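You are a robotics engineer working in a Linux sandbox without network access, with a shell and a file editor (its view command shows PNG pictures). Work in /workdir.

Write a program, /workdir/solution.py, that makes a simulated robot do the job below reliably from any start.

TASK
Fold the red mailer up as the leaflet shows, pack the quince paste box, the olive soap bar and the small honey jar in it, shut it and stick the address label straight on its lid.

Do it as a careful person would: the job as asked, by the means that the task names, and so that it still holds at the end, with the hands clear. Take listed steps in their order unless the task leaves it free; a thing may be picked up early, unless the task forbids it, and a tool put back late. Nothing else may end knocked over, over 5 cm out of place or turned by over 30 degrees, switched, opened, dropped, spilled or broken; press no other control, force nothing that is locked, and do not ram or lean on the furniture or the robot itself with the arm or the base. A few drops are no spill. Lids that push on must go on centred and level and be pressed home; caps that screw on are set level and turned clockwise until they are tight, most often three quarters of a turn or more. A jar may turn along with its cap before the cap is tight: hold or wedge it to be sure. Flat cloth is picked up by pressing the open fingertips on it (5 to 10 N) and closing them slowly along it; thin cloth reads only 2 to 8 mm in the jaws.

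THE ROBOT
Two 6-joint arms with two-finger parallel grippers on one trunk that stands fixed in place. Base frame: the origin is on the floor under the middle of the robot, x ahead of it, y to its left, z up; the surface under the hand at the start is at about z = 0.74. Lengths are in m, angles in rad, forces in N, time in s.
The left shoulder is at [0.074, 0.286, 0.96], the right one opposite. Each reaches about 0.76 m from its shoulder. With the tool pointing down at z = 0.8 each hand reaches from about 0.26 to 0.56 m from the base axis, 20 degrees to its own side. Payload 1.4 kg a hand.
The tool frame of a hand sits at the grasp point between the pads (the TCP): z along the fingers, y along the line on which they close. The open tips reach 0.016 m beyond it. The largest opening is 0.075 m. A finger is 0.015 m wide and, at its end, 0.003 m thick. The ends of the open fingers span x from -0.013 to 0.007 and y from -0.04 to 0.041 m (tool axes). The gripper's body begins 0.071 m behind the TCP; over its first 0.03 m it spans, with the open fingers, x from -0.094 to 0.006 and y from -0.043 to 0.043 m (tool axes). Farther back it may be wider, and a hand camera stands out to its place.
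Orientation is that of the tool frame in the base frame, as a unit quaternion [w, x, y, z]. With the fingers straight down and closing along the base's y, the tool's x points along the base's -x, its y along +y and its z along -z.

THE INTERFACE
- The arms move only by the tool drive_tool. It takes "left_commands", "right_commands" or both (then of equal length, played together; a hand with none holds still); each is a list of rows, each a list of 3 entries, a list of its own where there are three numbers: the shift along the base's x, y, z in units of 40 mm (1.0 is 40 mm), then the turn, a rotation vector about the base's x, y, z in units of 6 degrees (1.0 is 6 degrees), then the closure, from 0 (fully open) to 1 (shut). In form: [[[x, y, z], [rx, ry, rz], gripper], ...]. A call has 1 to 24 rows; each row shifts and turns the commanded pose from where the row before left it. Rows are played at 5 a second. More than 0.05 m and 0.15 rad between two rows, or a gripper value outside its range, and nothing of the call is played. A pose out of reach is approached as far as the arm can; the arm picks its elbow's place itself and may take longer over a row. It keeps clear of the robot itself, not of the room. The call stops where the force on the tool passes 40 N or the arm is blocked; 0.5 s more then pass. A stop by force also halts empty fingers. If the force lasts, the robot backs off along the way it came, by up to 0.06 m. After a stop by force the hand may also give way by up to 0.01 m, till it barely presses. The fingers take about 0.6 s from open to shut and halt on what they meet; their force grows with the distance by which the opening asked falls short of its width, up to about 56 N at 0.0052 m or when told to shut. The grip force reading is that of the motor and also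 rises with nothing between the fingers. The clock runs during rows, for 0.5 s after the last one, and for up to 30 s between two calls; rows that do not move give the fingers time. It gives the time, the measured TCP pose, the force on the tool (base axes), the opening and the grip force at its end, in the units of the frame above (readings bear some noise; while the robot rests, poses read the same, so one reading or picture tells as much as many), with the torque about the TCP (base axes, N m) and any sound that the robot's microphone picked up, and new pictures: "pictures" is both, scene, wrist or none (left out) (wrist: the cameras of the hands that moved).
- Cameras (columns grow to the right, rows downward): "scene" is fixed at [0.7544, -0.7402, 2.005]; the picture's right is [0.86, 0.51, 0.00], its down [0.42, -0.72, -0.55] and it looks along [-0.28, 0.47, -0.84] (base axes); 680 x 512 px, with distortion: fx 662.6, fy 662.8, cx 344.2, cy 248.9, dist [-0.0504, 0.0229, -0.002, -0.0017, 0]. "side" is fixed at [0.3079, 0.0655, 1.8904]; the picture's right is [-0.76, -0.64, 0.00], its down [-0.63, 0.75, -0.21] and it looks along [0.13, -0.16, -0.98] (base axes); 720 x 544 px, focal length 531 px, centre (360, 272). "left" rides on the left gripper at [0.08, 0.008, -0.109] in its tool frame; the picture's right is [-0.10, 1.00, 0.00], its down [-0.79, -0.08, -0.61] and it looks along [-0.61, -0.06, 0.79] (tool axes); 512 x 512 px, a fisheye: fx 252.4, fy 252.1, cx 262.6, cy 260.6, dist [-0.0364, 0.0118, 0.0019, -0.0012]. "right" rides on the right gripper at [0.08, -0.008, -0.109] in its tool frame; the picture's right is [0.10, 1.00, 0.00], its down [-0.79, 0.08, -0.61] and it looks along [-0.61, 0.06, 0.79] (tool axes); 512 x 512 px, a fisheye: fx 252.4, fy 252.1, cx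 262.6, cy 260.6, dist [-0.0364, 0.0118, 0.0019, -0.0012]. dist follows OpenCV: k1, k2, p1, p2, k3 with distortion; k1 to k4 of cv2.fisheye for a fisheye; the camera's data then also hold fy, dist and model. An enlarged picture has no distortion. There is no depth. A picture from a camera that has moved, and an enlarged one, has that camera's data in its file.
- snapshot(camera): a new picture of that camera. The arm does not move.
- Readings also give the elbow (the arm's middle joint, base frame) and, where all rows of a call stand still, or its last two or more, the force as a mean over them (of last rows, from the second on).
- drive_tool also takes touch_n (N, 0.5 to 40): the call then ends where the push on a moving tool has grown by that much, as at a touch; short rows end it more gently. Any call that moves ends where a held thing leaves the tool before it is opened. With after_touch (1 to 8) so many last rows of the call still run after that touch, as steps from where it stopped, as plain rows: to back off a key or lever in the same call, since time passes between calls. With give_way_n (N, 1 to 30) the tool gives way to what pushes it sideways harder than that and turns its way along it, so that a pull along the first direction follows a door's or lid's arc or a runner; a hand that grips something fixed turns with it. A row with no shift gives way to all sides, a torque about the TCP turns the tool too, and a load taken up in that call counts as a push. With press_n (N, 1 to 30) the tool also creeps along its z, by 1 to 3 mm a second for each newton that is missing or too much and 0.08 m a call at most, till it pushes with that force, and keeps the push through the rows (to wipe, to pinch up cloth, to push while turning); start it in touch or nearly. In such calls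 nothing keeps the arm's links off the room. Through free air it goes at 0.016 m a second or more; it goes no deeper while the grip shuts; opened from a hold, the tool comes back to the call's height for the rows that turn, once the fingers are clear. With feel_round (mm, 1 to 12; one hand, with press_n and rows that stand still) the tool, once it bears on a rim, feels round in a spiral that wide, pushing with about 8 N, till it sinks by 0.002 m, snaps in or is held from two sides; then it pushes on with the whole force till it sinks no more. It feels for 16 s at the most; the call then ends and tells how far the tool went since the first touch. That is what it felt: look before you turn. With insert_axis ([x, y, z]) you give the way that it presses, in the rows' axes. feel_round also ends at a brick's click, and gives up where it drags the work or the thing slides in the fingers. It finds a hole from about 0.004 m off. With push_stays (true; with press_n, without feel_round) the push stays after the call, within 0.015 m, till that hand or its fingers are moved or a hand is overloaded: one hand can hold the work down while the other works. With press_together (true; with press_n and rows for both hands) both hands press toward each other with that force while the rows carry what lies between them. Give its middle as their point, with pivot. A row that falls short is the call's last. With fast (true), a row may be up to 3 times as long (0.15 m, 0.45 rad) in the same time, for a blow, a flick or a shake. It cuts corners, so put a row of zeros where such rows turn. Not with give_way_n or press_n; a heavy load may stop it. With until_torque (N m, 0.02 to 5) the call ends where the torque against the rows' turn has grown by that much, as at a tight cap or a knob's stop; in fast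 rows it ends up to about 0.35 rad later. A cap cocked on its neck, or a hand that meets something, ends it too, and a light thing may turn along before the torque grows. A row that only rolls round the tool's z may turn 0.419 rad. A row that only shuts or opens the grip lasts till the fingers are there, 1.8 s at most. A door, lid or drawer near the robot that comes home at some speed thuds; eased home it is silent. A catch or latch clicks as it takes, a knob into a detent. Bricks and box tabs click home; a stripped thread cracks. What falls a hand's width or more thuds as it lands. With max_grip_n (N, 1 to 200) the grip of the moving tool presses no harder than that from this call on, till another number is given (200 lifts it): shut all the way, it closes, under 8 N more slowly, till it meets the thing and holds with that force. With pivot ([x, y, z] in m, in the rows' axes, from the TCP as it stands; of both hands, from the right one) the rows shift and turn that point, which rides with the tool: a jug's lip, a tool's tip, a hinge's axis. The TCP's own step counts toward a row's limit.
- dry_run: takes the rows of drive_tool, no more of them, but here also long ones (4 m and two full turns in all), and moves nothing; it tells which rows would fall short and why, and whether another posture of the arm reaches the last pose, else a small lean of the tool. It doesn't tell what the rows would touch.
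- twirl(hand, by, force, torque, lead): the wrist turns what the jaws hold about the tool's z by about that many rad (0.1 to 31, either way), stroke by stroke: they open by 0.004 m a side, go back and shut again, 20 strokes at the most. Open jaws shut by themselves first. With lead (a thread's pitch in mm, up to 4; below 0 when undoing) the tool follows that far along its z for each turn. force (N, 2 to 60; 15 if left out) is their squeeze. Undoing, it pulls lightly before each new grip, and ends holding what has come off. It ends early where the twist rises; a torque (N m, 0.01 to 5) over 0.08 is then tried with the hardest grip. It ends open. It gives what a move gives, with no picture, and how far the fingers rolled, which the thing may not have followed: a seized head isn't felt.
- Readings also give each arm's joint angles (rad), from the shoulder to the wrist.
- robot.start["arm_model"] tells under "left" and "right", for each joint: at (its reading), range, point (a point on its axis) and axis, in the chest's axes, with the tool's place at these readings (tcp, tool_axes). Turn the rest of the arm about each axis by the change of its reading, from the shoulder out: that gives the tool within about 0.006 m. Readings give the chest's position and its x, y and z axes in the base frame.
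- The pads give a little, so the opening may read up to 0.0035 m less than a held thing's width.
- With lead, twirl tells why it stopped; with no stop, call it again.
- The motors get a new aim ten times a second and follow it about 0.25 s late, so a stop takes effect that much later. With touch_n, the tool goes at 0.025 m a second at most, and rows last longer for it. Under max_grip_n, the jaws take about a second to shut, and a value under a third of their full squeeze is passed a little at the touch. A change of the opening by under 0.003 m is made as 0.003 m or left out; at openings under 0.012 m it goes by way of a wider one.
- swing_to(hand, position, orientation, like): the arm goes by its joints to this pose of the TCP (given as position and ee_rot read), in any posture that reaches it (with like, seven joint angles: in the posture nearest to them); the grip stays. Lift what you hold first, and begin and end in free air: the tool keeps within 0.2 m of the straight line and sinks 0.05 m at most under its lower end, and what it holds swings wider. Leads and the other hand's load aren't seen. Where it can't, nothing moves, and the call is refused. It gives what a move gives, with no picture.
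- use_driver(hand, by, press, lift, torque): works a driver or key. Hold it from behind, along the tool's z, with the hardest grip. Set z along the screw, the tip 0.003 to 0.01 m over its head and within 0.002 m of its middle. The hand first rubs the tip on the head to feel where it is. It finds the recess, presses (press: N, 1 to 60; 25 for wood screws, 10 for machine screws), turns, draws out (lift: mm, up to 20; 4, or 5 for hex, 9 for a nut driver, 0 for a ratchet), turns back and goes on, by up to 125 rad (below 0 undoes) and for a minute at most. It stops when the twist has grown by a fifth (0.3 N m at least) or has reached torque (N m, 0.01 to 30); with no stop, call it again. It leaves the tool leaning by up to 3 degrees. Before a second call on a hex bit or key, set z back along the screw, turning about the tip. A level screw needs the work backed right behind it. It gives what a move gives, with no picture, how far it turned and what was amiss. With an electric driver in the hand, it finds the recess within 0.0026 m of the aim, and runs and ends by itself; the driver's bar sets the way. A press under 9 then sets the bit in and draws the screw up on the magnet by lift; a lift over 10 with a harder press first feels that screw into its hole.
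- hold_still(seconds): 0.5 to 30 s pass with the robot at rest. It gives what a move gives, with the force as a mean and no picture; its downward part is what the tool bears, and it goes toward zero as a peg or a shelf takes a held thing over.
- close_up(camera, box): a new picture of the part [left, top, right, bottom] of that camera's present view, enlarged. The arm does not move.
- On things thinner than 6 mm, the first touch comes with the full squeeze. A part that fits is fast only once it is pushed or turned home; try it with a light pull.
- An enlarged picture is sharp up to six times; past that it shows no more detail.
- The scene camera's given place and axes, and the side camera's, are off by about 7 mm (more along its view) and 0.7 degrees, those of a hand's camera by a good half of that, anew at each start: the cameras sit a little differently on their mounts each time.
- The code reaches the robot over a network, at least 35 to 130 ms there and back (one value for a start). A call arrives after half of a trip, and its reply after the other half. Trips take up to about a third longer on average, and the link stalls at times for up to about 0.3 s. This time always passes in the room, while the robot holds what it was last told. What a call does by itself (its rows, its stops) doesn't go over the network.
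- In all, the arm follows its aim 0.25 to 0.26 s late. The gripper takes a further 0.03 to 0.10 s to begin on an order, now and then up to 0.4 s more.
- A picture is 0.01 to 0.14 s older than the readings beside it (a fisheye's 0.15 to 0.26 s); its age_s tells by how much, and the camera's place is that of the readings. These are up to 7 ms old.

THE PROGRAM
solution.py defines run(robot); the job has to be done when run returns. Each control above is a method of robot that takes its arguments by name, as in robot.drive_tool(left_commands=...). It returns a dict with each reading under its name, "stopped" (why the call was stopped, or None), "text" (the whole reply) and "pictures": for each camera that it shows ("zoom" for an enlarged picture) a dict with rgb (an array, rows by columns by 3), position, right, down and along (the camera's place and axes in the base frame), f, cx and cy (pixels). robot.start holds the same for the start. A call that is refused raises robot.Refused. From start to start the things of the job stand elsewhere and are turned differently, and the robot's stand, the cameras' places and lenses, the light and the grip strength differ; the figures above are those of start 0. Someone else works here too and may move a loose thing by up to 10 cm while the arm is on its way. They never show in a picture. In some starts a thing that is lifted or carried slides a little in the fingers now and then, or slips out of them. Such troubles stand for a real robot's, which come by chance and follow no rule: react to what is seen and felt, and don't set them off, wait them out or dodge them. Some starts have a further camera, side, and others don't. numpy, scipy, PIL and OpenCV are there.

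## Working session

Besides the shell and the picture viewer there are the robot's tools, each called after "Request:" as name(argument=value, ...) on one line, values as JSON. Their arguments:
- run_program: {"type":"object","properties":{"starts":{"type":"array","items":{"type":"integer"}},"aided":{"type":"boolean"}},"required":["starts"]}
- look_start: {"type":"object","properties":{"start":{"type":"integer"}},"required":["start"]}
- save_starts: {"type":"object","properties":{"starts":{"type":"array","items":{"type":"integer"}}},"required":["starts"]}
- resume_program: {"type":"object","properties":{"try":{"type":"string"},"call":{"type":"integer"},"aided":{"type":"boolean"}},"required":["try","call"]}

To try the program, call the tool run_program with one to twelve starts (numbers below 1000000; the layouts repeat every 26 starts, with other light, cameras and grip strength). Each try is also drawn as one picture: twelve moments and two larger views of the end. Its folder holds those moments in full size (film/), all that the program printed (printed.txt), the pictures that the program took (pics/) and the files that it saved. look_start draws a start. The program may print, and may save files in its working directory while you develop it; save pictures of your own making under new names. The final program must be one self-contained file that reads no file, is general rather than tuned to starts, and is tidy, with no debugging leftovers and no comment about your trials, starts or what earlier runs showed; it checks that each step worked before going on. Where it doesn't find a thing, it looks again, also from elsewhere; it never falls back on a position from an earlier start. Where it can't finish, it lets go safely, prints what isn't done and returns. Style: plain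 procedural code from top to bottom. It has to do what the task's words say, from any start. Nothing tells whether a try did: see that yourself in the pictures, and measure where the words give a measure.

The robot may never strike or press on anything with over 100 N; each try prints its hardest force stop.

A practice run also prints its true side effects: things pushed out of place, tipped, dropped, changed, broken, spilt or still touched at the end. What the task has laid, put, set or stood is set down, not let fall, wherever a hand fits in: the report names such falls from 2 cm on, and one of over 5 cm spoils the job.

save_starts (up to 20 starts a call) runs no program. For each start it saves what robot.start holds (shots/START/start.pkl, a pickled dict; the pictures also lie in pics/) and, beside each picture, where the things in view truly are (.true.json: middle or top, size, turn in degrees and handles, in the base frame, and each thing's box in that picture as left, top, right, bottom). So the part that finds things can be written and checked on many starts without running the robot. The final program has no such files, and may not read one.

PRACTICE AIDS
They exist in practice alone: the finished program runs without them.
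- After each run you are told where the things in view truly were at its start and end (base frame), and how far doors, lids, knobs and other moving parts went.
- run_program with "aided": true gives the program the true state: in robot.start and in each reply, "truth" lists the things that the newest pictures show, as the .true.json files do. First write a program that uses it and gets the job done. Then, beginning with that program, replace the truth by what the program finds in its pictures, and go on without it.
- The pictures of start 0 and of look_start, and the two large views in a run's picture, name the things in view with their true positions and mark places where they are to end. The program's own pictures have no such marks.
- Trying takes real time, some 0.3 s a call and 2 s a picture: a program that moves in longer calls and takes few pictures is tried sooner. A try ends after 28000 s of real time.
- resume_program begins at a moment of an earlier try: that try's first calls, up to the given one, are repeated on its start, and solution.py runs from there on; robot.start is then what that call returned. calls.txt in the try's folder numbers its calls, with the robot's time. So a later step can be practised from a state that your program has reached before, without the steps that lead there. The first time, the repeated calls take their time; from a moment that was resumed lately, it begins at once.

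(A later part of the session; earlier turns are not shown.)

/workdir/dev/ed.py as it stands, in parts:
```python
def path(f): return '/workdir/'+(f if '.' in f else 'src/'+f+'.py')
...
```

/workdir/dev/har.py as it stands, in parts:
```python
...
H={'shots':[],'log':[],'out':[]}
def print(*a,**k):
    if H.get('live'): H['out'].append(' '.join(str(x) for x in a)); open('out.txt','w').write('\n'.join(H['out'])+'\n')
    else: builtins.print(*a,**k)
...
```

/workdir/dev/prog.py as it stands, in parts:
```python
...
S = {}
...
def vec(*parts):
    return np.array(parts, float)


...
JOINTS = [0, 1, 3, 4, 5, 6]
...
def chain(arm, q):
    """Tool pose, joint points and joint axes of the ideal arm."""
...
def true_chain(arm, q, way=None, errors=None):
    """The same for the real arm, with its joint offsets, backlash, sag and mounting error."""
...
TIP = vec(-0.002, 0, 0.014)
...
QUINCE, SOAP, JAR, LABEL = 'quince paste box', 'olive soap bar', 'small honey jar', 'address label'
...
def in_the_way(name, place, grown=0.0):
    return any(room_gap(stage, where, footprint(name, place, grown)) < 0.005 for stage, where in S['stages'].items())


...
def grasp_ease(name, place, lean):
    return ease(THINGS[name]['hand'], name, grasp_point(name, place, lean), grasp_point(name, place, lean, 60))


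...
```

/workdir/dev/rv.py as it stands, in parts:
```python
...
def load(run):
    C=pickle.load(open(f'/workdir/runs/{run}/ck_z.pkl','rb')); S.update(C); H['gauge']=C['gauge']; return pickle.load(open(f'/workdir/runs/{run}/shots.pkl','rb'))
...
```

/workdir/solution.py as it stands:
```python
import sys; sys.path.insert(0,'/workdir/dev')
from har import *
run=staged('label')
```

```bash
cd /workdir; cat src/g_label.py; cat dev/har.py
```

```text
# ---------------------------------------------------------------- the label
# The right hand takes it by its near end; flip tells on which side of the fingers the camera is then.

LID_TOP, NIP, LAYING_PITCH = 66, 27, 32


def on_label(middle, yaw, flip, pitch, along=-NIP, up=0.0, opening=0.0, back=0.0):
    """The jaws over and under a level label, so many mm along it and up from its middle."""
    R = down(yaw, 90 - pitch) @ about(Z, 90 * flip)
    return way_point(middle + (vec(*along * heading(yaw), up) - back * R[:, 2]) * MM, R, closure(opening), 0 * Z)


def choose_label_grip(place):
    """The flip and the pitch with which the label is best reached."""
    options = []
    for flip in -1, 1:
        for pitch in range(15, 71, 5):
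            points = [on_label(top_of(LABEL, place), place[2], flip, pitch, *step) for step in ((-NIP, 0, 0, 35), (), (-15, 80))]
            room = min(margin('right', point['p'], point['R']) for point in points)
            if room > 1:
                options.append((2 * min(room, 10) - abs(pitch - 30) - 3 * flip, flip, pitch))
    if not options:
        raise Trouble('the label cannot be reached')
    return max(options)[1:]


def labelling_place(flip):
    return vec(0.435, S['stages']['shut'][1], -88 if flip < 0 else -52)


def lies_for_label(flip):
    off = S['mailer'][:3] - labelling_place(flip)
    return np.linalg.norm(off[:2]) < 0.022 and abs(wrap(off[2])) < 9


def beside_box(hand, s, z, push=0.0):
    return way_point(at_side(hand, s, 0, z), mirrored(hand, 0, 28, 33), 1, side_way(hand, (-push, 0, 0)))


def shove(place):
    """Takes the shut box between both hands and slides it to a place."""
    both = lambda *steps: {hand: [beside_box(hand, *step) for step in steps] for hand in HANDS}
    go_to({hand: beside_box(hand, 135, 100) for hand in HANDS})
    follow(both((120, 35)))
    settle(*HANDS, within=0.002)
    follow(both((103, 35), (103, 35, 4)), speed=0.06)
    start, paths = S['mailer'][:3].copy(), {hand: [] for hand in HANDS}
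    for share in np.linspace(0, 1, 9)[1:]:
        S['mailer'][:3] = start + share * vec(*(place - start)[:2], wrap(place[2] - start[2]))
        for hand in HANDS:
            paths[hand].append(beside_box(hand, 103, 35, 4))
    follow(paths, speed=0.08, rest=2)
    follow(both((103, 35), (122, 40), (135, 110)), rest=0)
    observe()


def fit_label(view, outline, starts, steps, hidden=False):
    """Fits the values of an outline to the label's white, part of which the hand may hide. None if it is not there."""
    layer = likeness(view, LABEL, outline(starts[0]).mean(0))
    layer[hidden & (view['hand'] > 0) & (layer < 0)] = 0
    values, worth = max((climb(lambda values: cover(view, [outline(values)], layer), start, steps) for start in starts),
                        key=lambda result: result[1])
    if worth < 0.55 * cover(view, [outline(values)], np.ones_like(layer)):
        return None
    blue = cv2.morphologyEx(view['rgb'][..., 2], cv2.MORPH_CLOSE, np.ones((5, 5)))

    def contrast(values):
        corners = outline(values)
        pixels = project(view, np.linspace(corners, np.roll(corners, -1, 0), 12)[1:-1])
        normals = np.gradient(pixels, axis=0)[..., ::-1] * (1, -1)
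        normals *= np.sign(((pixels - pixels.mean((0, 1))) * normals).sum()) / np.linalg.norm(normals, axis=-1, keepdims=True)
        return (sample(blue, pixels - 1.2 * normals) - sample(blue, pixels + 1.2 * normals)).sum()

    return climb(contrast, values, steps / 2)[0]


def take_label(flip, pitch):
    """Measures the label from close by, pinches the end that overhangs the feeder, and peels it off."""
    middle, yaw, opening = top_of(LABEL, S['things'][LABEL]), S['things'][LABEL][2], np.interp(pitch, (25, 60), (32, 44))
    at = lambda *step: on_label(middle, yaw, flip, pitch, *step)
    go_to({'right': at(-NIP, 45, opening, 35)})
    follow({'right': [at(-NIP, 15, opening, 35)]}, speed=0.08, rest=2)
    view = photograph('right')
    axes = tool_axes(middle - view['p'], Z) * MM
    off = fit_label(view, lambda off: middle + axes @ off[:3] + oblong(85, 60) * MM @ about(Z, yaw + off[3]).T, [np.zeros(4)],
                    vec(3, 3, 5, 3))
    if off is None or np.abs(off).max() > 20:
        raise Balked('the label has moved')
    middle, yaw = middle + axes @ off[:3], yaw + off[3]
    nip = NIP - 3 - 2 * min(S['label_tries'], 3)
    for back in 25, 0:
        follow({'right': [at(-nip, 2, opening, back)]}, speed=0.06)
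        settle('right', within=0.002, tries=2)
    follow({'right': [at(-nip, 2)]}, rest=4, max_grip_n=20)
    S.update(carried=LABEL, taken=(at(-nip, 2), flip), label_tries=S['label_tries'] + 1)
    follow({'right': [at(3 - nip, 20), at(13 - nip, 40), at(13 - nip, 90)]}, speed=0.04, carrying=True)


def over_lid(x, y, z, opening=42, roll=0.0):
    return way_point(spot(x, y, LID_TOP + z), held(0, 25, roll), closure(opening), 0 * Z, corner(25))


def look_at_lid():
    go_to({'left': gaze(spot(0, 15, LID_TOP), held(50, 20, -10), 0.24)}, rest=2)
    return photograph('left')


def label_offset(yaw):
    """How the label lies in the fingers: along and across (mm) and turned, from where it should. None if it is not there."""
    tilt = about(Z, yaw) @ about(Y, LAYING_PITCH + 6)
    outline = lambda off: tip('right') + (oblong(85, 60) @ about(Z, off[2]).T + vec(NIP + off[0], off[1], 0)) * MM @ tilt.T
    return fit_label(look_at_lid(), outline, [vec(0, 0, turned) for turned in (0, -25, 25)], vec(4, 4, 6), True)


def lay_label(flip):
    """Lowers the label on the lid, far end first; the left hand pins it while the right draws out from under it."""
    off, yaw = np.zeros(3), S['mailer'][2] + 90
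    pin = lambda x, y, z: over_lid(x, y, z, 0, -27 if flip > 0 else -3)

    def at(*step):
        middle = spot(0, 4, LID_TOP) - about(Z, yaw - off[2]) @ vec(*off[:2], 0) * MM
        return on_label(middle, yaw - off[2], flip, LAYING_PITCH, *step)

    go_to({'right': at(-17, 100)}, carrying=True)
    for _ in range(3):
        follow({'right': [at(-17, 60)]}, carrying=True)
        settle('right')
        before, off = off, label_offset(yaw - off[2])
        if off is None:
            S['carried'] = None
            raise Balked('the label is not in the fingers')
        if np.abs(off - before).max() < 2.5:
            break
    go_to({'left': pin(-110, 70, 90)})
    for step in (-17, 52), (-17, 42), (-23, 25), (-28, 10), (-28, 5):
        follow({'right': [at(*step)]}, speed=0.04)
        if step[1] > 50:
            settle('right')
    S['things'].pop(LABEL, None)
    follow({'left': [pin(0, 24, 40), pin(0, 24, 20)]})
    settle('left', within=0.002)
    follow({'left': touch_down(spot(0, 24, LID_TOP), 8, corner(25))[1:]}, rest=3)
    follow({'right': [at(-28, 8, 8)]}, rest=2, max_grip_n=200)
    S['carried'] = None
    follow({'right': [at(-50, 10, 8), at(-60, 30, 8), at(-62, 70, 8)]}, speed=0.04, rest=0)
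    follow({'left': [pin(0, 24, 0), pin(0, 24, 25)]}, rest=0)
    stow('right')


def press_label():
    """Dabs the label down all over with the open fingertips, and sees how far off the middle and how askew it sticks."""
    for x, y in (0, 10), (0, -10), (-19, -12), (-19, 12), (19, 12), (19, -12):
        follow({'left': [over_lid(x, y, 15)]}, rest=0)
        follow({'left': touch_down(spot(x, y, LID_TOP), 12, corner(25))[2:]}, rest=3)
        follow({'left': [over_lid(x, y, 0), over_lid(x, y, 15)]}, rest=0)
    follow({'left': [over_lid(0, 0, 80)]}, rest=0)
    observe({'lid': 90})
    outline = lambda off: spot(off[0], off[1], LID_TOP) + oblong(85, 60) * MM @ about(Z, S['mailer'][2] + 90 + off[2]).T
    S['stuck'] = fit_label(look_at_lid(), outline, [vec(0, 0, turned) for turned in (0, -25, 25)], vec(4, 4, 6), True)
    stow('left')


def put_label_on():
    if LABEL in S['things'] and not S['carried']:
        flip, pitch = choose_label_grip(find(LABEL))
        stow('right')
        if not lies_for_label(flip):
            return shove(labelling_place(flip))
        take_label(flip, pitch)
    if S['carried']:
        lay_label(S['taken'][1])
    else:
        go_to({'left': over_lid(0, 0, 80)})
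    press_label()
"""dev harness around prog.py"""
import pickle,time,sys,functools,traceback,glob,os,builtins
import numpy as np, cv2
import prog as P
from prog import *
np.set_printoptions(precision=1,suppress=True,linewidth=220)
SHORT=dict(zip(['front','back','left front ear','right front ear','left back ear','right back ear','left outer','left top','left inner','right outer','right top','right inner','lid','left wing','right wing','tuck'],'F B lf rf lb rb LO LT LI RO RT RI lid lw rw tk'.split()))
TRUE=dict(zip(SHORT,['front wall','back wall','left front ear','right front ear','left back ear','right back ear','left outer wall','left wall top','left inner wall','right outer wall','right wall top','right inner wall','lid','left lid wing','right lid wing','tuck flap']))
H={'shots':[],'log':[],'out':[]}
def print(*a,**k):
    if H.get('live'): H['out'].append(' '.join(str(x) for x in a)); open('out.txt','w').write('\n'.join(H['out'])+'\n')
    else: builtins.print(*a,**k)
class Spy:
    def __init__(s,robot,n0=0): s._r=robot; s.n=n0; s.start=robot.start; s.Refused=robot.Refused; s.truth={}; s.t0=time.time(); s.note(robot.start)
    def note(s,r):
        for t in r.pop('truth',[]): s.truth[t['name'].replace('red mailer ','')]=dict(t,n=s.n)
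    def __getattr__(s,k):
        f=getattr(s._r,k)
        def g(**a):
            r=f(**a); s.n+=1; s.note(r)
            if k=='snapshot': H['picture']=r['pictures'][a['camera']]
            if r.get('stopped'): print('  !! call',s.n,where(),r['stopped'][11:75],[r[h+'_ft_force'] for h in HANDS] if 'limit' in r['stopped'] else '')
            for line in r.get('text','').split('\n'):
                if 'out of reach' in line and k!='dry_run': print('  !! call',s.n,where(),line[:200])
                elif k in('drive_tool','hold_still') and not line.startswith(('left','right','chest','time','stopped','stops so')) and line.strip(): print('  ~~ call',s.n,where(),line[:100])
            if k=='drive_tool': H['log'].append((s.n,where(),r['time_s'],{h:(true_chain(S[h],np.array(r[h+'_joint angles'])[JOINTS])[0]-aimed(h)[0],r[h+'_gripper_width']) for h in HANDS},true_text(),r.get('left_joint angles'),r.get('right_joint angles'),{h:dict({k:np.copy(S[h][k]) for k in('aim','sent','way','trim','push','errors')},force=r[h+'_ft_force'],rows=a.get(h+'_commands')) for h in HANDS},r.get('stopped')))
            return r
        return g
PLUMB={'g','send','follow','move','go_to','travel','settle','photograph','wrapped','<listcomp>','<dictcomp>','where','attempt','take_up_pose','<lambda>','shot'}
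def where():
    fr=[f for f in traceback.extract_stack() if f.filename.endswith(('prog.py','solution.py')) and f.name not in PLUMB]
    return f'{fr[-1].name}:{fr[-1].lineno}' if fr else ''
def true_state():
    T=S['robot'].truth; m=T.get('red mailer'); x=np.full(19,np.nan)
    if not m: return x
    x[:3]=*m['centre'][:2],m['yaw']
    for k,v in TRUE.items():
        if v in T and T[v]['n']>=m['n']-1: x[SLOT[k]]=T[v]['now']
    return x
def angle_text(x): return ' '.join(f'{v}={x[SLOT[k]]:.0f}' for k,v in SHORT.items() if abs(x[SLOT[k]])>.5)
def true_text():
    x=true_state(); return '' if np.isnan(x[0]) else f'[{x[0]*1000:.0f} {x[1]*1000:.0f} {x[2]:.0f}] '+angle_text(x)
def ck(name):
    d={k:v for k,v in S.items() if k!='robot'}; d['n']=S['robot'].n; d['gauge']=H.get('gauge')
    d['stage']=name; pickle.dump(d,open(f'ck_{name}.pkl','wb')); print(f'== ck {name} call {d["n"]} t={S["reading"].get("time_s")} real={time.time()-S["robot"].t0:.0f}',flush=True)
def hook(name,after):
    f=getattr(P,name)
    @functools.wraps(f)
    def wrapped(*a,**k):
        r=f(*a,**k); after(r,*a,**k); return r
    setattr(P,name,wrapped)
def keep(view,camera):
    H['shots'].append(dict(n=S['robot'].n,tag=where(),camera=camera,picture=H['picture'],gains=np.median(S['gains'][camera],0),meta={k:view[k] for k in('arm','q','way','mount','p','R') if k in view},truth=dict(S['robot'].truth),true=true_state(),belief=S.get('mailer',np.zeros(19)).copy(),arm={k:np.copy(S[camera][k]) for k in('aim','trim','way','sent','errors')} if camera in HANDS else None))
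hook('photograph',keep)
def main(f,resume=None):
    def run(robot):
        H['shots'].clear(); H['log'].clear()
        if resume:
            d=pickle.load(open(resume,'rb')); S.clear(); S.update(d); H['gauge']=d.get('gauge'); S['robot']=Spy(robot,d['n'])
            if 'left_position' in robot.start: S['reading']={**S['reading'],**robot.start}
        else: P.begin(Spy(robot))
        try: f(S['robot'])
        except Exception as e: print(''.join(traceback.format_tb(e.__traceback__)[-3:]),repr(e))
        finally:
            pickle.dump(H['shots'],open('shots.pkl','wb')); pickle.dump(H['log'],open('log.pkl','wb')); ck('z')
    return run
def load_view(s):
    v=new_view(s['picture'],s.get('gains',1.0)); v.update(s['meta']); return v

def to_belief(x):
    b,t=H['gauge']; dy=wrap(b[2]-t[2]); x=x.copy(); x[:2]=b[:2]+(about(Z,dy)@vec(*(x[:2]-t[:2]),0))[:2]; x[2]+=dy; return x
def caller():
    return '/'.join(f.name for f in traceback.extract_stack() if f.filename.endswith('prog.py') and f.name not in PLUMB|{'persist','carry_out','observe','measure_mailer'})[-40:]
def measured(fit,views,state,slots,wide=False):
    H['shots'][-1]['asked']=(len(views),state.copy(),list(slots),wide)
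    t=true_state(); s=f'{S["robot"].n} {caller().split("/",1)[-1]} n{fit["fitting"]} {fit["share"]:.2f}'
    if np.isnan(t[0]) or H.get('gauge') is None: return print(s,f'<{fit["state"][0]*1000:.0f} {fit["state"][1]*1000:.0f} {fit["state"][2]:.0f}>',angle_text(fit['state']))
    t=to_belief(t); e=fit['state']-t; e[2]=wrap(e[2])
    print(s,f'e({e[0]*1000:.0f} {e[1]*1000:.0f} {e[2]:.1f})',' '.join(f'{v}{e[SLOT[k]]:+.0f}' for k,v in SHORT.items() if abs(e[SLOT[k]])>3.5),short_true())
    if H.get('crutch'):
        bad=np.abs(e)>np.r_[.008,.008,3,[7]*16]
        if bad.any() or fit['share']<=.55: print('   crutch'); fit['state']=np.where(np.isnan(t),state,t); fit['state'][2]=state[2]+wrap(t[2]-state[2]); fit['share']=1; fit['fitting']=200
def short_true():
    x=true_state(); old=H.get('last',np.zeros(19)); ch=np.abs(x-old)>1.5; H['last']=np.where(ch,x,old)
    return f'[{x[0]*1000:.0f} {x[1]*1000:.0f} {x[2]:.0f}] '+' '.join(f'{v}={x[SLOT[k]]:.0f}' for k,v in SHORT.items() if ch[SLOT[k]])
hook('measure_mailer',measured)
def found(place,name):
    t=S['robot'].truth.get(name); s=f'{S["robot"].n} found {name[:6]} {place*[1000,1000,1]}'
    if t and H.get('gauge') is not None:
        e=place-to_belief(vec(*t['centre'][:2],t['yaw']+90*(name==LABEL))); s+=f' e({e[0]*1000:.0f} {e[1]*1000:.0f} {wrap(e[2],180)*(name!=JAR):.1f})'
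    print(s)
hook('find',found)
def gauge(r,*a):
    t=true_state()
    if not np.isnan(t[0]): H['gauge']=S['mailer'][:3].copy(),t[:3]; print('gauge',(H['gauge'][0]-t[:3])*[1000,1000,1])
hook('calibrate',gauge)
def balk(s,*a): print('  balk',S['robot'].n,where(),*a); Exception.__init__(s,*a)
P.Balked.__init__=balk
hook('lift_edge',lambda r,*a:r or print('  edge missed'))
STAGES=[('cal',lambda:P.calibrate(9))]+[(k,lambda f=f:P.carry_out(getattr(P,f))) for k,f in dict(clear='clear_the_table',walls='raise_walls',ears='turn_in_ears',sides='lock_sides',packed='pack_goods',shut='shut_box',label='stick_label').items()]
DEFAULTS=dict(clicks=0,label_tries=0,stuck=None,carried=None,gains={k:[np.ones(3)] for k in('left','right','scene')})
def lab():
    t=S['robot'].truth.get('address label'); return f"label {(np.array(t['centre'])*1000).round()} y{t['yaw']} t{t['tilt']} z{t['foot_top_z']} n{t['n']}" if t else ''
hook('fit_label',lambda r,*a:print(S['robot'].n,'offset',r,lab()))
hook('take_label',lambda r,*a:print(S['robot'].n,'took',a,width('right'),lab()))
hook('press_label',lambda r,*a:print(S['robot'].n,'stuck',S['stuck'],lab(),true_text()[:16]))
def staged(until='label',crutch=False,extra=None,at=None):
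    def run(robot):
        H.update(shots=[],log=[],out=[],live=True,crutch=crutch,gauge=None); names=[k for k,_ in STAGES]; first=0
        if robot.start.get('time_s',0)>0:
            for f in ['/workdir/runs/'+at+'.pkl'] if at else sorted(glob.glob('/workdir/runs/*/ck_*.pkl'),reverse=True)[:600]:
                d=pickle.load(open(f,'rb'))
                if at: break
                if d.get('stage') in names and all(d['reading'].get(k)==robot.start.get(k) for k in('time_s','left_joint angles','right_joint angles')): break
            else: builtins.print('no checkpoint',robot.start.get('time_s')); return
            S.clear(); S.update(DEFAULTS); S.update(d); H['gauge']=d['gauge']; S['robot']=Spy(robot,d['n']); S['reading']={**S['reading'],**robot.start}; first=names.index(d['stage'])+1; print('resumed',f)
        else: P.begin(Spy(robot))
        try:
            for k,f in STAGES[first:names.index(until)+1]: f(); ck(k)
            if extra: extra()
            builtins.print('done',until)
        except Exception as e:
            print('>'.join(f'{f.name}:{f.lineno}' for f in traceback.extract_tb(e.__traceback__)[2:]),repr(e)); builtins.print(repr(e))
        finally:
            pickle.dump(H['shots'],open('shots.pkl','wb')); pickle.dump(H['log'],open('log.pkl','wb')); ck('z')
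    return run
def zoom(p,half,name,camera='scene'):
    v=new_view(S['robot'].start['pictures'][camera],1.0) if 'scene_view' not in H and camera in S['robot'].start.get('pictures',{}) else H.get('scene_view') or photograph(camera)
    H['scene_view']=v; c=project(v,p); h=half*v['f']/np.linalg.norm(p-v['p'])
    r=S['robot'].close_up(camera=camera,box=[int(c[0]-h),int(c[1]-h),int(c[0]+h),int(c[1]+h)]); cv2.imwrite(name+'.png',r['pictures']['zoom']['rgb'][:,:,::-1])
def shot(camera,name): cv2.imwrite(name+'.png',S['robot'].snapshot(camera=camera)['pictures'][camera]['rgb'][:,:,::-1])
def at_call(run,n,f,**more):
    """resumes run after call n (the last call of a move) and runs f"""
    def go(robot):
        H.update(shots=[],log=[],out=[],live=True,crutch=False); D=f'/workdir/runs/{run}/'
        d=max((d for d in (pickle.load(open(g,'rb')) for g in glob.glob(D+'ck_*.pkl')) if d['n']<=n),key=lambda d:d['n'])
        S.clear(); S.update(DEFAULTS); S.update(d); H['gauge']=d['gauge']; S['robot']=Spy(robot,n); S['reading']={**S['reading'],**robot.start}
        for l in pickle.load(open(D+'log.pkl','rb')):
            if d['n']<l[0]<=n:
                for h in HANDS:
                    a=l[7][h]; S[h].update({k:a[k] for k in('aim','sent','way','trim','push','errors')})
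                    if a['rows']: S[h]['grip']=a['rows'][-1][2]
        for h in HANDS: S[h]['goal']=true_chain(S[h],S[h]['aim'])[:2]; S[h]['twist']=cross(S[h]['goal'][1]@TIP,S[h]['push'])
        later=[s for s in pickle.load(open(D+'shots.pkl','rb')) if s['n']>n]
        if later: S['mailer']=later[0]['belief'].copy()
        S.update(more)
        try: f()
        except Exception as e: print('>'.join(f'{g.name}:{g.lineno}' for g in traceback.extract_tb(e.__traceback__)[1:]),repr(e)); builtins.print(repr(e))
        finally: pickle.dump(H['shots'],open('shots.pkl','wb')); pickle.dump(H['log'],open('log.pkl','wb')); ck('z')
    return go
def fine(*keys): x=true_state(); return ' '.join(f'{v}={x[SLOT[k]]:.1f}' for k,v in SHORT.items() if v in keys)
def tips():
    x=true_state(); B,o=box_frame(*to_belief(x)[:3]); out=''
    for h in HANDS:
        R=B.T@pose(h)[1]; out+=f' {h[0]}{B.T@(tip(h)-o)*1000} w{width(h)*1000:.1f}'
    return out
def adopt(ckname,f,**more):
    """resumes a run without checkpoints, with the calibration of another run of that start"""
    def go(robot):
        H.update(shots=[],log=[],out=[],live=True,crutch=False)
        d=pickle.load(open(f'/workdir/runs/{ckname}.pkl','rb')); S.clear(); S.update(DEFAULTS); S.update(d); H['gauge']=d['gauge']; S['robot']=Spy(robot,0); S['reading']={**S['reading'],**robot.start}
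        for h in HANDS: S[h].update(aim=joints(h),sent=joints(h),way=np.zeros(6),trim=np.zeros(6),push=0*Z,twist=0*Z,grip=closure(width(h)/MM)); S[h]['goal']=pose(h)
        S.update(more)
        try: f()
        except Exception as e: print('>'.join(f'{g.name}:{g.lineno}' for g in traceback.extract_tb(e.__traceback__)[1:]),repr(e)); builtins.print(repr(e))
        finally: pickle.dump(H['shots'],open('shots.pkl','wb')); pickle.dump(H['log'],open('log.pkl','wb')); ck('z')
    return go
```

```bash
cd /workdir; head -30 runs/109_start27/out.txt; ls runs/109_start27; sed -n '/def persist/,/^def [a-z_]*(/p' dev/prog.py; python3 dev/lg.py 109_start27 105 116
```

```text
gauge [  8.3   3.7 361. ]
== ck cal call 65 t=104.4 real=91
71 found quince [411.  416.6 -13.5] e(2 2 -0.5)
78 found olive  [546.4 508.9 -21. ] e(2 1 0.0)
85 found small  [ 520.5 -218.2    0. ] e(-3 -2 0.0)
92 found addres [ 685.1 -238.6   -1.5] e(-3 -2 -0.5)
98 found small  [ 519.5 -218.2    0. ] e(-4 -2 0.0)
  !! call 113 set_down:1105 row 3 (right hand): the arm was blocked; the commanded pose is n 
  balk 115 set_down:1105 the arm was held up
136 clear_the_table n487 0.97 e(-1 -0 -0.1)  [394 96 -92] 
140 found small  [ 517.8 -221.2    0. ] e(-4 -3 0.0)
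  !! call 154 set_down:1105 row 4 (right hand): the arm was blocked; the commanded pose is n 
  balk 156 set_down:1105 the arm was held up
177 clear_the_table n485 0.97 e(-1 -0 -0.1)  [394 96 -92] 
181 found small  [ 517.8 -218.7    0. ] e(-3 -0 0.0)
  !! call 193 set_down:1105 row 3 (right hand): the arm was blocked; the commanded pose is n 
  balk 195 set_down:1105 the arm was held up
216 clear_the_table n489 0.98 e(-1 -0 -0.1)  [394 96 -92] 
220 found small  [ 513.4 -221.5    0. ] e(-4 -1 0.0)
  !! call 234 set_down:1105 row 3 (right hand): the arm was blocked; the commanded pose is n 
  balk 236 set_down:1105 the arm was held up
257 clear_the_table n490 0.98 e(-1 -0 -0.1)  [394 96 -92] 
carry_out:2169>clear_the_table:2116>persist:1289 Trouble('the small honey jar stays in the way')
== ck z call 258 t=385.2 real=345
calls.txt
ck_cal.pkl
ck_z.pkl
film
film.png
log.pkl
out.txt
pics
printed.txt
shots.pkl
solution.py
def persist(what, done, step, *arguments, creases=(), tries=4):
    """Repeats a step, which works on these creases, till it shows to be done."""
    for _ in range(tries):
        if done():
            return
        try:
            step(*arguments)
        except Balked:
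            back_off()
            observe({name: angle(name) for name in creases}, upset=True)
    if not done():
        raise Trouble(what)


# ---------------------------------------------------------------- laying the flat blank ready

# Points of the blank's rim (mm) at which a finger can push it round, with the way into the card there.
CATCHES = [((205, -56.2), (0, 1)), ((180, -57.7), (0, 1)), ((128, 158), (-0.82, 0.57)), ((140.3, 195), (-1, 0)), ((82, 266), (-1, 0)),
           ((-180, 57.7), (0, -1)), ((-205, 56.2), (0, -1)), ((-151.5, -88), (1, 0)), ((112, -121), (0, 1))]


def stroke(hand, point, inward, spin, pinned):
105 pick_up r(315 126 52)e(-0 -2 0)w62 box=394 96 -92
106 pick_up r(315 127 19)e(-0 -1 3)w62 
107 pick_up 
108 pick_up r(315 128 44)e(0 0 1)w36 
109 park r(314 129 116)e(-1 1 -3)w36 
110 park r(433 198 22)e(-2 -12 -14)w36 
111 set_down r(434 195 7)e(-2 -14 -29)w36 
112 set_down r(434 208 21)e(-1 -2 -15)w36 
113 set_down r(434 203 16)e(-2 -7 -20)w37 
116 put_back r(433 194 120)e(-1 -15 -2)w37 
```

```bash
cd /workdir; sed -n '/== ck shut/,$p' runs/109_start48/out.txt | cut -c1-220; cat dev/seeshots.py; cat dev/lg.py
```

```text
== ck shut call 806 t=1318.2 real=1303
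809 found addres [ 685.1 -340.6   13.5] e(0 -2 -0.2)
822 put_label_on/shove n562 0.85 e(2 0 -0.1) lid-4 rw-4 [433 21 -86] 
826 found addres [ 685.1 -340.7   12. ] e(0 -2 -1.7)
831 offset [ 1.1  1.9 -3.1  1.7] label [ 685. -336.  815.] y-76.0 t0 z[0.814, 0.816] n831
837 took (-1, 30) 0.0 label [ 650. -344.  779.] y-77.0 t65 z[0.74, 0.817] n837
845 offset None label [ 650. -344.  779.] y-77.0 t65 z[0.74, 0.817] n845
  balk 845 lay_label:2060 the label is not in the fingers
858 stick_label n559 0.84 e(1 0 -0.1) lid-5 rw-4 [433 21 -86] 
866 found addres [ 632.5 -350.1   12.8] e(-17 -3 0.1)
871 offset [ -6.4 -13.9   6.6  12.9] label [ 650. -344.  779.] y-77.0 t65 z[0.74, 0.817] n871
876 took (-1, 30) 0.0 label [ 650. -344.  779.] y-77.0 t65 z[0.74, 0.817] n876
884 offset None label [ 650. -344.  779.] y-77.0 t65 z[0.74, 0.817] n884
  balk 884 lay_label:2060 the label is not in the fingers
897 stick_label n561 0.84 e(1 0 -0.1) lid-5 rw-4 [433 21 -86] 
901 found addres [ 634.5 -349.5   12. ] e(-15 -3 -0.7)
906 offset [-7.5 -2.8  0.9 12.8] label [ 650. -344.  779.] y-77.0 t65 z[0.74, 0.817] n906
912 took (-1, 30) 0.0 label [ 650. -344.  779.] y-77.0 t65 z[0.74, 0.817] n912
920 offset None label [ 650. -344.  779.] y-77.0 t65 z[0.74, 0.817] n920
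  balk 920 lay_label:2060 the label is not in the fingers
933 stick_label n558 0.84 e(1 0 -0.0) lid-5 rw-4 [433 21 -86] 
937 found addres [ 634.3 -350.    12. ] e(-16 -3 -0.7)
942 offset [ -7.3  -3.4 -13.8   3.8] label [ 650. -344.  779.] y-77.0 t65 z[0.74, 0.817] n942
948 took (-1, 30) 0.0 label [ 650. -344.  779.] y-77.0 t65 z[0.74, 0.817] n948
956 offset None label [ 650. -344.  779.] y-77.0 t65 z[0.74, 0.817] n956
  balk 956 lay_label:2060 the label is not in the fingers
969 stick_label n558 0.84 e(1 0 -0.1) lid-4 rw-4 [433 21 -86] 
973 found addres [ 633.6 -349.7   10.5] e(-16 -3 -2.2)
978 offset [ -5.6  -3.  -17.8   9. ] label [ 650. -344.  779.] y-77.0 t65 z[0.74, 0.817] n978
983 took (-1, 30) 0.0 label [ 650. -344.  779.] y-77.0 t65 z[0.74, 0.817] n983
991 offset None label [ 650. -344.  779.] y-77.0 t65 z[0.74, 0.817] n991
  balk 991 lay_label:2060 the label is not in the fingers
1004 stick_label n556 0.83 e(1 0 -0.1) lid-5 rw-4 [433 21 -86] 
1008 found addres [ 634.1 -350.2   12. ] e(-16 -4 -0.7)
1013 offset [ -3.8  -3.8 -15.6  13.1] label [ 650. -344.  779.] y-77.0 t65 z[0.74, 0.817] n1013
1018 took (-1, 30) 0.0 label [ 650. -344.  779.] y-77.0 t65 z[0.74, 0.817] n1018
1026 offset None label [ 650. -344.  779.] y-77.0 t65 z[0.74, 0.817] n1026
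  balk 1026 lay_label:2060 the label is not in the fingers
1039 stick_label n554 0.83 e(1 1 -0.1) lid-5 rw-4 [433 21 -86] 
carry_out:2169>stick_label:2160>persist:1289 Trouble('the label is not on the lid')
== ck z call 1040 t=1720.8 real=1550
"""seeshots.py RUN NAME n1 n2 ...: pictures and likeness layers with the true footprint"""
import sys,pickle; sys.path.insert(0,'/workdir/dev')
from har import *
import har
run=sys.argv[1]; name=[k for k in THINGS if sys.argv[2] in k][0]
sh=pickle.load(open(f'/workdir/runs/{run}/shots.pkl','rb')); C=pickle.load(open(f'/workdir/runs/{run}/ck_z.pkl','rb')); S.update(C); H['gauge']=C['gauge']
tiles=[]
for s in sh:
    if str(s['n']) not in sys.argv[3:]: continue
    v=load_view(s); t=s['truth'][name]; p=to_belief(vec(*t['centre'][:2],t['yaw'])); L=likeness(v,name,top_of(name,p))
    r=seek(v,name,p,0.03); print(s['n'],s['tag'],p*[1000,1000,1],None if r is None else r*[1000,1000,1],v['p']*1000)
    c=project(v,top_of(name,p)).astype(int); c=np.clip(c,100,411); box=np.s_[c[1]-100:c[1]+100,c[0]-100:c[0]+100]
    a=s['picture']['rgb'].copy(); b=np.dstack([((L+1)*127).astype('u1')]*3).copy()
    for lv in THINGS[name]['levels']:
        cv2.polylines(b,[project(v,footprint(name,p)+lv*MM*Z).astype(np.int32)],True,(0,255,0),1)
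        if r is not None: cv2.polylines(b,[project(v,footprint(name,r)+lv*MM*Z).astype(np.int32)],True,(255,0,0),1)
    tiles.append(np.vstack([cv2.resize(x[box],(320,320)) for x in (a,b)]))
cv2.imwrite('/tmp/m.png',np.hstack(tiles)[...,::-1])
"""lg.py run first last [keys]: tips in the true box frame and true angles, call by call"""
import sys,pickle,re; sys.path.insert(0,'/workdir/dev')
from har import *
run=sys.argv[1]; C=pickle.load(open(f'/workdir/runs/{run}/ck_z.pkl','rb')); S.update(C); H['gauge']=C['gauge']; keys=sys.argv[4].split(',') if len(sys.argv)>4 else None; old={}; oq={}
for l in pickle.load(open(f'/workdir/runs/{run}/log.pkl','rb')):
    if int(sys.argv[2])<=l[0]<=int(sys.argv[3]):
        m=re.match(r'\[(.*)\] ?(.*)',l[4]); x=vec(*map(float,m[1].split()))*[MM,MM,1]; B,o=box_frame(*to_belief(x)); s=''
        for h,q in zip(HANDS,l[5:7]):
            p,R=true_chain(S[h],np.array(q)[JOINTS])[:2]; t=B.T@(p+R@TIP-o)*1000
            if t[2]<170 and np.abs(t-oq.get(h,1e3)).max()>1.5:
                oq[h]=t; s+=f' {h[0]}({t[0]:.0f} {t[1]:.0f} {t[2]:.0f})'
                if l[3]: e=B.T@l[3][h][0]*1000; s+=f'e({e[0]:.0f} {e[1]:.0f} {e[2]:.0f})w{l[3][h][1]*1000:.0f}'
        A=dict(a.split('=') for a in m[2].split()); A['box']=m[1]
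        print(l[0],l[1].split(':')[0][:10]+s,' '.join(f'{k}={v}' for k,v in A.items() if v!='nan' and old.get(k)!=v and (not keys or k in keys))); old.update({k:v for k,v in A.items() if v!='nan'})
```

```bash
cd /workdir; ls runs/109_start27/pics | head -50; ls runs/109_start27/film; grep -n "^1[01][0-9] " runs/109_start27/calls.txt | cut -c1-200 | tail -12; ls shots | head -40
```

```text
000_left.json
000_left.png
000_right.json
000_right.png
000_scene.json
000_scene.png
000_side.json
000_side.png
002_scene.json
002_scene.png
005_left.json
005_left.png
010_left.json
010_left.png
014_left.json
014_left.png
018_left.json
018_left.png
021_left.json
021_left.png
026_left.json
026_left.png
031_left.json
031_left.png
035_left.json
035_left.png
041_left.json
041_left.png
046_right.json
046_right.png
051_right.json
051_right.png
054_right.json
054_right.png
058_right.json
058_right.png
061_right.json
061_right.png
066_right.json
066_right.png
071_right.json
071_right.png
075_right.json
075_right.png
079_right.json
079_right.png
084_left.json
084_left.png
087_left.json
087_left.png
00_0s.png
01_23s.png
02_43s.png
03_68s.png
04_95s.png
05_115s.png
06_146s.png
07_173s.png
08_216s.png
09_271s.png
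10_320s.png
11_385s.png
108:108 165.5 s drive_tool
109:109 166.9 s drive_tool
110:110 170.9 s drive_tool
111:111 172.1 s drive_tool
112:112 173.2 s drive_tool
113:113 174.4 s drive_tool
114:114 175.2 s swing_to
115:115 175.9 s swing_to
116:116 177.5 s drive_tool
117:117 181.1 s drive_tool
118:118 182.1 s drive_tool
119:119 183.0 s drive_tool
0
1
10
11
12
13
14
15
16
17
18
19
2
3
4
5
6
7
8
9
```

View /workdir/runs/109_start27/film.png

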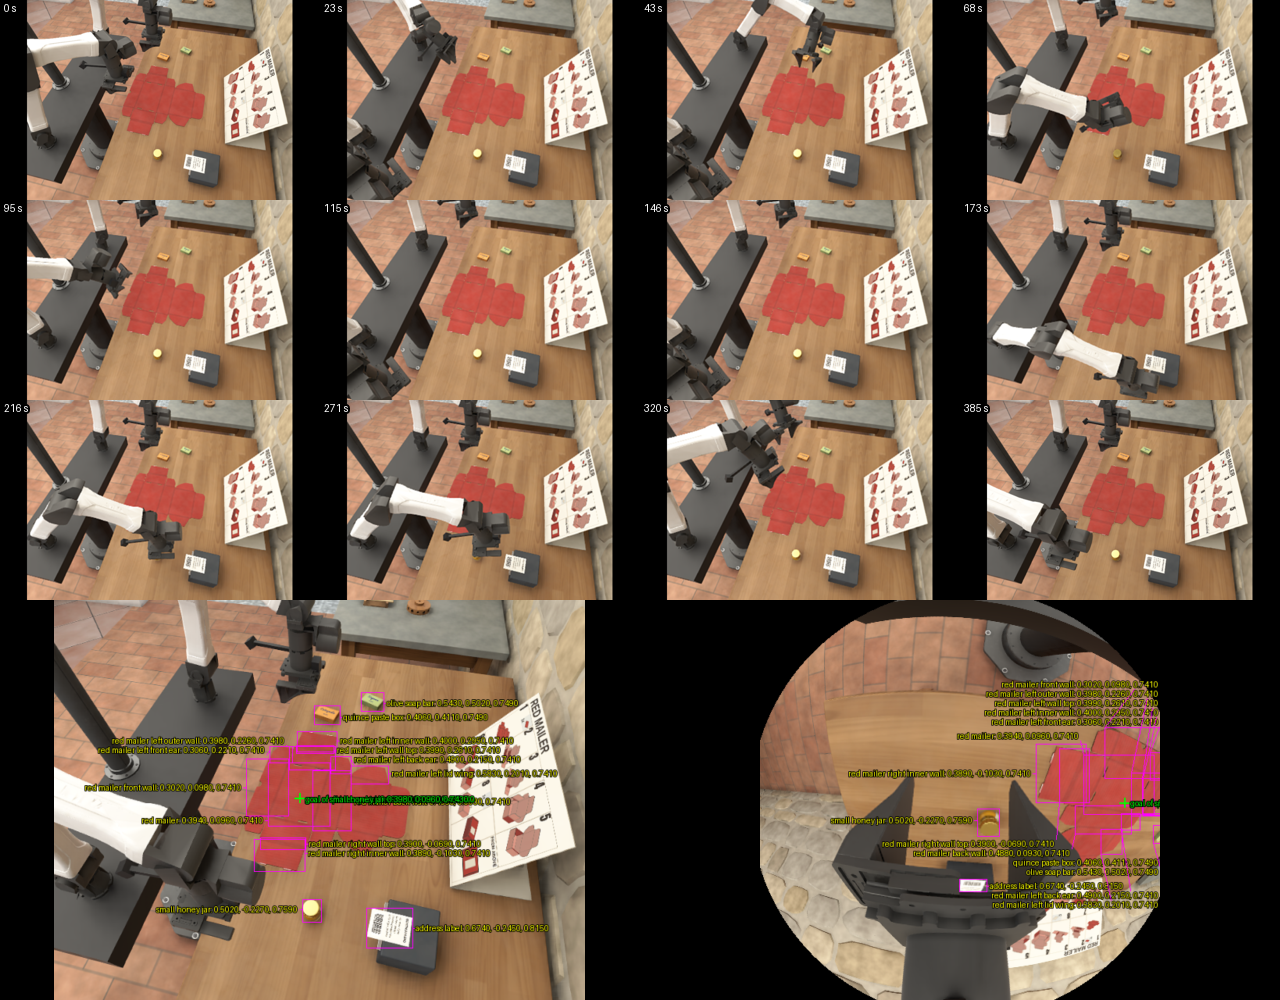

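```bash
cd /workdir; cat > /tmp/a.py <<'E'
import sys,pickle; sys.path.insert(0,'/workdir/dev')
from har import *
run='109_start27'; C=pickle.load(open(f'/workdir/runs/{run}/ck_z.pkl','rb')); S.update(C); H['gauge']=C['gauge']
print(S['things'],S['edges'],S['stages'])
for l in pickle.load(open(f'/workdir/runs/{run}/log.pkl','rb')):
    if 108<=l[0]<=116 or 150<=l[0]<=155:
        q=np.array(l[6])[JOINTS]; p,R=true_chain(S['right'],q)[:2]; a=l[7]['right']; pa,Ra=true_chain(S['right'],a['aim'])[:2]
        print(l[0],l[1],(p+R@TIP)*1000,(pa+Ra@TIP)*1000,'z',(R[:,2]*100),'x',R[:,0]*100,a['force'],np.degrees(q),np.degrees(a['aim']-q),np.degrees(a['sent']-q))
E
python3 /tmp/a.py; python3 -c "
import cv2
a=cv2.imread('/workdir/runs/109_start27/film/07_173s.png'); print(a.shape); cv2.imwrite('/tmp/m.png',cv2.resize(a[250:512,150:550],None,fx=2.5,fy=2.5,interpolation=cv2.INTER_CUBIC))"
```

```text
{'quince paste box': array([  0.4,   0.4, -13.5]), 'olive soap bar': array([  0.5,   0.5, -21. ]), 'small honey jar': array([ 0.5, -0.2,  9.8]), 'address label': array([ 0.7, -0.2, -1.5])} {'left': 0.7000000000000002, 'right': 0.54} {'flat': array([0.4, 0. ]), 'ears': array([0.5, 0. ]), 'wall': array([0.5, 0. ]), 'shut': array([0.4, 0. ])}
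108 pick_up:1093 [ 525.1 -217.4  784.2] [ 524.8 -217.4  782.8] z [ 25.8   5.  -96.5] x [-94.9 -17.2 -26.3] [-1.1, 0.1, -3.7] [ 9.4 48.4 78.4 41.8 89.6 -1.6] [ 0.   0.   0.3 -0.4  0.1  0.2] [-0.3 -1.7 -0.9  0.6 -0.6 -0.6]
109 park:1180 [ 525.9 -216.6  855.9] [ 524.8 -217.5  859.2] z [ 26.4   5.3 -96.3] x [-94.8 -17.2 -26.9] [0.4, 0.6, -4.9] [ 9.4 43.2 70.7 54.3 89.5 -1.6] [-0.  -0.1 -0.7  1.1  0.2  0.2] [-0.3 -1.8 -1.9  2.1 -0.5 -0.6]
110 park:1181 [ 592.9 -337.2  761.9] [ 606.3 -339.8  776.5] z [ 18.8   0.8 -98.2] x [-98.2  -0.3 -18.8] [-9.2, 1.4, -0.8] [-4.6 79.1 23.2 70.7 88.9 -5.5] [ -0.2   8.  -19.5   8.    0.    0.1] [ -0.4   9.4 -20.3   7.2  -0.7  -0.7]
111 set_down:1105 [ 589.5 -337.7  747.3] [ 605.5 -339.7  776.4] z [ 16.4   1.1 -98.6] x [-98.6  -0.1 -16.4] [-2.5, 0.4, 12.4] [-4.7 83.2 18.2 73.  88.8 -5.5] [ -0.1   3.9 -14.5   5.9   0.1   0.1] [ -0.5  13.3 -16.1   6.8  -0.6  -0.7]
112 set_down:1105 [ 602.6 -338.4  761.3] [ 605.5 -339.7  776.4] z [ 22.1   0.9 -97.5] x [-97.5  -0.4 -22.1] [-3.8, 1.7, 21.6] [-4.7 80.3 21.1 69.7 88.7 -5.6] [ -0.1   6.8 -17.4   9.2   0.2   0.2] [ -0.5  20.1 -19.   16.   -0.5  -0.6]
113 set_down:1105 [ 597.6 -338.2  756.5] [ 605.4 -340.2  776.4] z [ 20.6   0.8 -97.9] x [-97.9   0.  -20.6] [-9.9, 0.0, 0.5] [-4.7 78.9 24.9 68.1 88.8 -5.4] [ -0.1   8.2 -21.2  10.8   0.4   0.5] [ -0.6  28.3 -22.8  19.8   1.    1.2]
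116 put_back:1118 [ 588.2 -336.2  859.7] [ 589.6 -336.5  856.9] z [ 25.9   0.7 -96.6] x [-96.6  -1.8 -25.9] [-0.5, 1.3, -2.5] [-4.5 64.8 29.8 74.2 88.7 -6.2] [-0.1  1.9 -3.2  1.5 -0.1  0.2] [-0.  -0.1 -2.4  2.5 -0.5 -0.6]
150 pick_up:1093 [ 522.2 -219.5  781.4] [ 521.7 -219.3  782.7] z [ 25.5   4.8 -96.6] x [-95.4 -14.9 -26. ] [-0.1, 0.5, -4.9] [ 9.1 48.1 79.6 41.1 89.6 -0.5] [ 0.1 -0.4  0.4 -0.2  0.1 -0.4] [-0.  -2.1 -0.8  0.7 -0.5  0.3]
151 park:1180 [ 522.3 -218.8  855.7] [ 521.9 -219.8  856.5] z [ 26.    5.1 -96.4] x [-95.3 -14.9 -26.4] [0.1, 0.9, -4.6] [ 9.1 42.5 71.9 54.1 89.5 -0.5] [ 0.  -0.1 -0.1  0.2  0.2 -0.5] [-0.2 -1.8 -1.3  1.2 -0.5  0. ]
152 park:1181 [ 610.5 -340.7  789.8] [ 606.3 -339.8  776.5] z [ 27.6   0.1 -96.1] x [-96.1  -0.1 -27.6] [0.5, 0.4, 1.8] [-4.8 74.1 27.4 66.3 88.9 -5.5] [  0.1  13.  -23.6  12.4   0.    0.1] [ -0.2  14.4 -24.5  11.6  -0.7  -0.7]
153 set_down:1105 [ 595.2 -341.2  754. ] [ 605.5 -339.7  776.4] z [ 20.9   0.5 -97.8] x [-97.8   0.3 -20.9] [-7.8, 0.4, 24.2] [-5.  76.4 30.6 64.8 88.9 -5.5] [  0.2  10.7 -26.9  14.1   0.    0.1] [ -0.   25.1 -28.5  15.   -0.7  -0.7]
154 set_down:1105 [ 583.8 -338.8  738.4] [ 605.7 -337.5  776.4] z [ 14.8   0.9 -98.9] x [-98.9   0.1 -14.8] [-9.2, 0.6, -0.2] [-4.8 81.  24.7 69.7 89.  -5.5] [  0.3   6.1 -21.    9.2  -0.    0.1] [  0.6  31.2 -22.6  18.2  -0.7  -0.7]
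(400, 640, 3)
```

View /tmp/m.png

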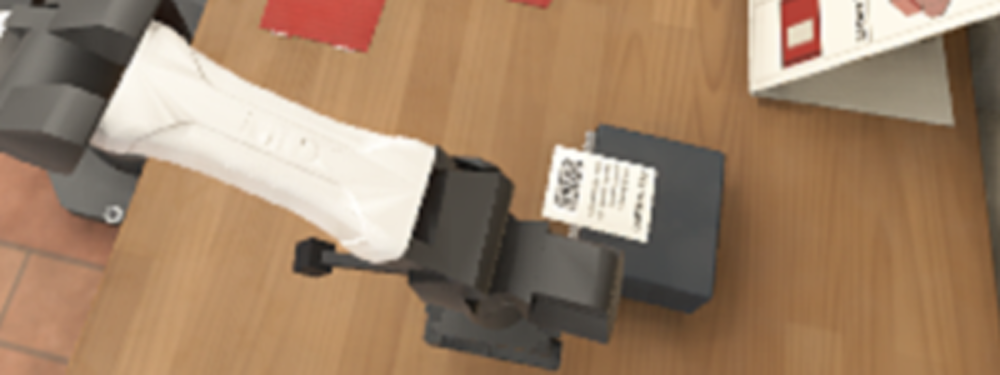

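```bash
cd /workdir; cat > /tmp/a.py <<'E'
import sys,pickle; sys.path.insert(0,'/workdir/dev')
from har import *
run='109_start27'; C=pickle.load(open(f'/workdir/runs/{run}/ck_z.pkl','rb')); S.update(C); H['gauge']=C['gauge']
arm=S['right']; print(np.degrees(arm['low']),np.degrees(arm['high']))
for e in range(0,70,5):
    p,R,pts,ax=chain(arm,np.radians([0,70,e,70,90,0])); print(e,round(np.linalg.norm(pts[3]-pts[1])*1000,1),end='; ')
print()
for y in np.arange(0.3,0.49,0.04):
    print(round(y,2),end=': ')
    for x in np.arange(0.375,0.63,0.025):
        pl=vec(x,-y,0); 
        print(f"{x:.3f}{'W' if in_the_way(JAR,pl,8) else ' '}", *[f'{grasp_ease(JAR,pl,l):.0f}' for l in (15,40)],end=' | ')
    print()
run='109_start48'; C=pickle.load(open(f'/workdir/runs/{run}/ck_z.pkl','rb')); S.update(C); H['gauge']=C['gauge']
for l in pickle.load(open(f'/workdir/runs/{run}/log.pkl','rb')):
    if 826<=l[0]<=838:
        q=np.array(l[6])[JOINTS]; p,R=true_chain(S['right'],q)[:2]; a=l[7]['right']; pa,Ra=true_chain(S['right'],a['aim'])[:2]
        print(l[0],l[1],(p+R@TIP)*1000,(pa+Ra@TIP)*1000,'z',(R[:,2]*100),a['force'],np.degrees(q),l[3]['right'][1],l[8])
E
python3 /tmp/a.py; ls runs/109_start48/pics | wc -l
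```

```text
[-148.  -88.    2.  -88.    2. -118.] [173. 118. 175.  88. 178. 118.]
0 512.5; 5 514.7; 10 516.0; 15 516.2; 20 515.5; 25 513.8; 30 511.1; 35 507.4; 40 502.8; 45 497.2; 50 490.7; 55 483.2; 60 474.8; 65 465.5; 
0.3: 0.375  12 12 | 0.400W 12 12 | 0.425W 12 12 | 0.450W 12 12 | 0.475W 12 12 | 0.500W 12 12 | 0.525W 12 12 | 0.550W 12 12 | 0.575W 10 12 | 0.600  -7 12 | 0.625  -7 -2 | 
0.34: 0.375  12 12 | 0.400W 12 12 | 0.425W 12 12 | 0.450W 12 12 | 0.475W 12 12 | 0.500W 12 12 | 0.525W 12 12 | 0.550W 12 12 | 0.575W 12 12 | 0.600  9 12 | 0.625  -7 12 | 
0.38: 0.375  12 12 | 0.400  12 12 | 0.425  12 12 | 0.450  12 12 | 0.475  12 12 | 0.500  12 12 | 0.525  12 12 | 0.550  12 12 | 0.575  12 12 | 0.600  -4 12 | 0.625  -4 12 | 
0.42: 0.375  12 12 | 0.400  12 12 | 0.425  12 12 | 0.450  12 12 | 0.475  12 12 | 0.500  12 12 | 0.525  12 12 | 0.550  12 12 | 0.575  12 12 | 0.600  -4 12 | 0.625  -4 12 | 
0.46: 0.375  12 12 | 0.400  12 12 | 0.425  12 12 | 0.450  12 12 | 0.475  12 12 | 0.500  12 12 | 0.525  12 12 | 0.550  12 12 | 0.575  11 12 | 0.600  -4 12 | 0.625  -4 12 | 
827 stow:419 [ 334.  -301.4  919.8] [ 330.1 -298.2  920.7] z [   0.3   -0.3 -100. ] [7.1, -1.1, 1.4] [  0.2  10.7 104.   65.2  90.5   0.4] 0.075 None
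828 take_label:2010 [ 627.3 -351.   873.9] [ 630.  -352.   878.9] z [ 83.7  18.2 -51.6] [-7.3, 2.2, 2.1] [ -5.6  33.3 114.5 -26.1  75.  -99. ] 0.0339 None
829 take_label:2011 [ 629.9 -350.8  846. ] [ 629.5 -351.9  848.3] z [ 84.3  18.6 -50.5] [0.9, 0.5, 3.5] [ -5.7  38.4 115.2 -32.7  74.7 -99.8] 0.0339 None
832 take_label:2021 [ 639.5 -350.   833.4] [ 639.6 -351.2  834.1] z [ 84.2  20.8 -49.8] [-7.9, 2.0, 4.5] [  -6.    42.   112.7  -34.    73.1 -100.5] 0.0339 None
833 take_label:2021 [ 661.3 -347.   822.9] [ 660.2 -344.3  820.5] z [ 84.6  20.3 -49.3] [-9.4, -1.0, 3.6] [ -5.2  46.8 106.5 -33.2  74.  -99.3] 0.0339 None
834 take_label:2022 [ 662.5 -346.3  824.1] [ 660.4 -344.3  820.8] z [ 84.7  19.6 -49.4] [-8.1, -0.5, 4.5] [  -4.9   46.8  106.3  -33.    74.7 -100. ] 0.0339 None
835 take_label:2022 [ 661.5 -344.   822.8] [ 659.9 -343.5  820.2] z [ 84.4  20.3 -49.7] [0.2, -0.7, 3.8] [  -4.8   46.8  106.5  -33.    74.4 -100.2] 0.0339 None
836 take_label:2023 [ 659.8 -340.3  818.9] [ 659.9 -343.5  820.2] z [ 83.6  21.2 -50.6] [0.2, -1.8, 3.5] [  -4.6   47.   106.6  -32.6   74.1 -100.5] 0.0 None
837 take_label:2025 [ 674.  -341.   910.6] [ 672.9 -341.2  910.4] z [ 84.5  20.3 -49.5] [-2.4, -0.1, -4.9] [ -4.3  36.4 100.1 -16.4  74.8 -99.6] 0.0 None
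838 lay_label:2053 [423.   25.6 904.5] [422.6  20.7 906.2] z [ 84.1   8.4 -53.4] [-4.6, -7.1, 0.2] [ 59.8  28.4 107.5   0.6 132.9 -52.1] 0.0 None
296
```

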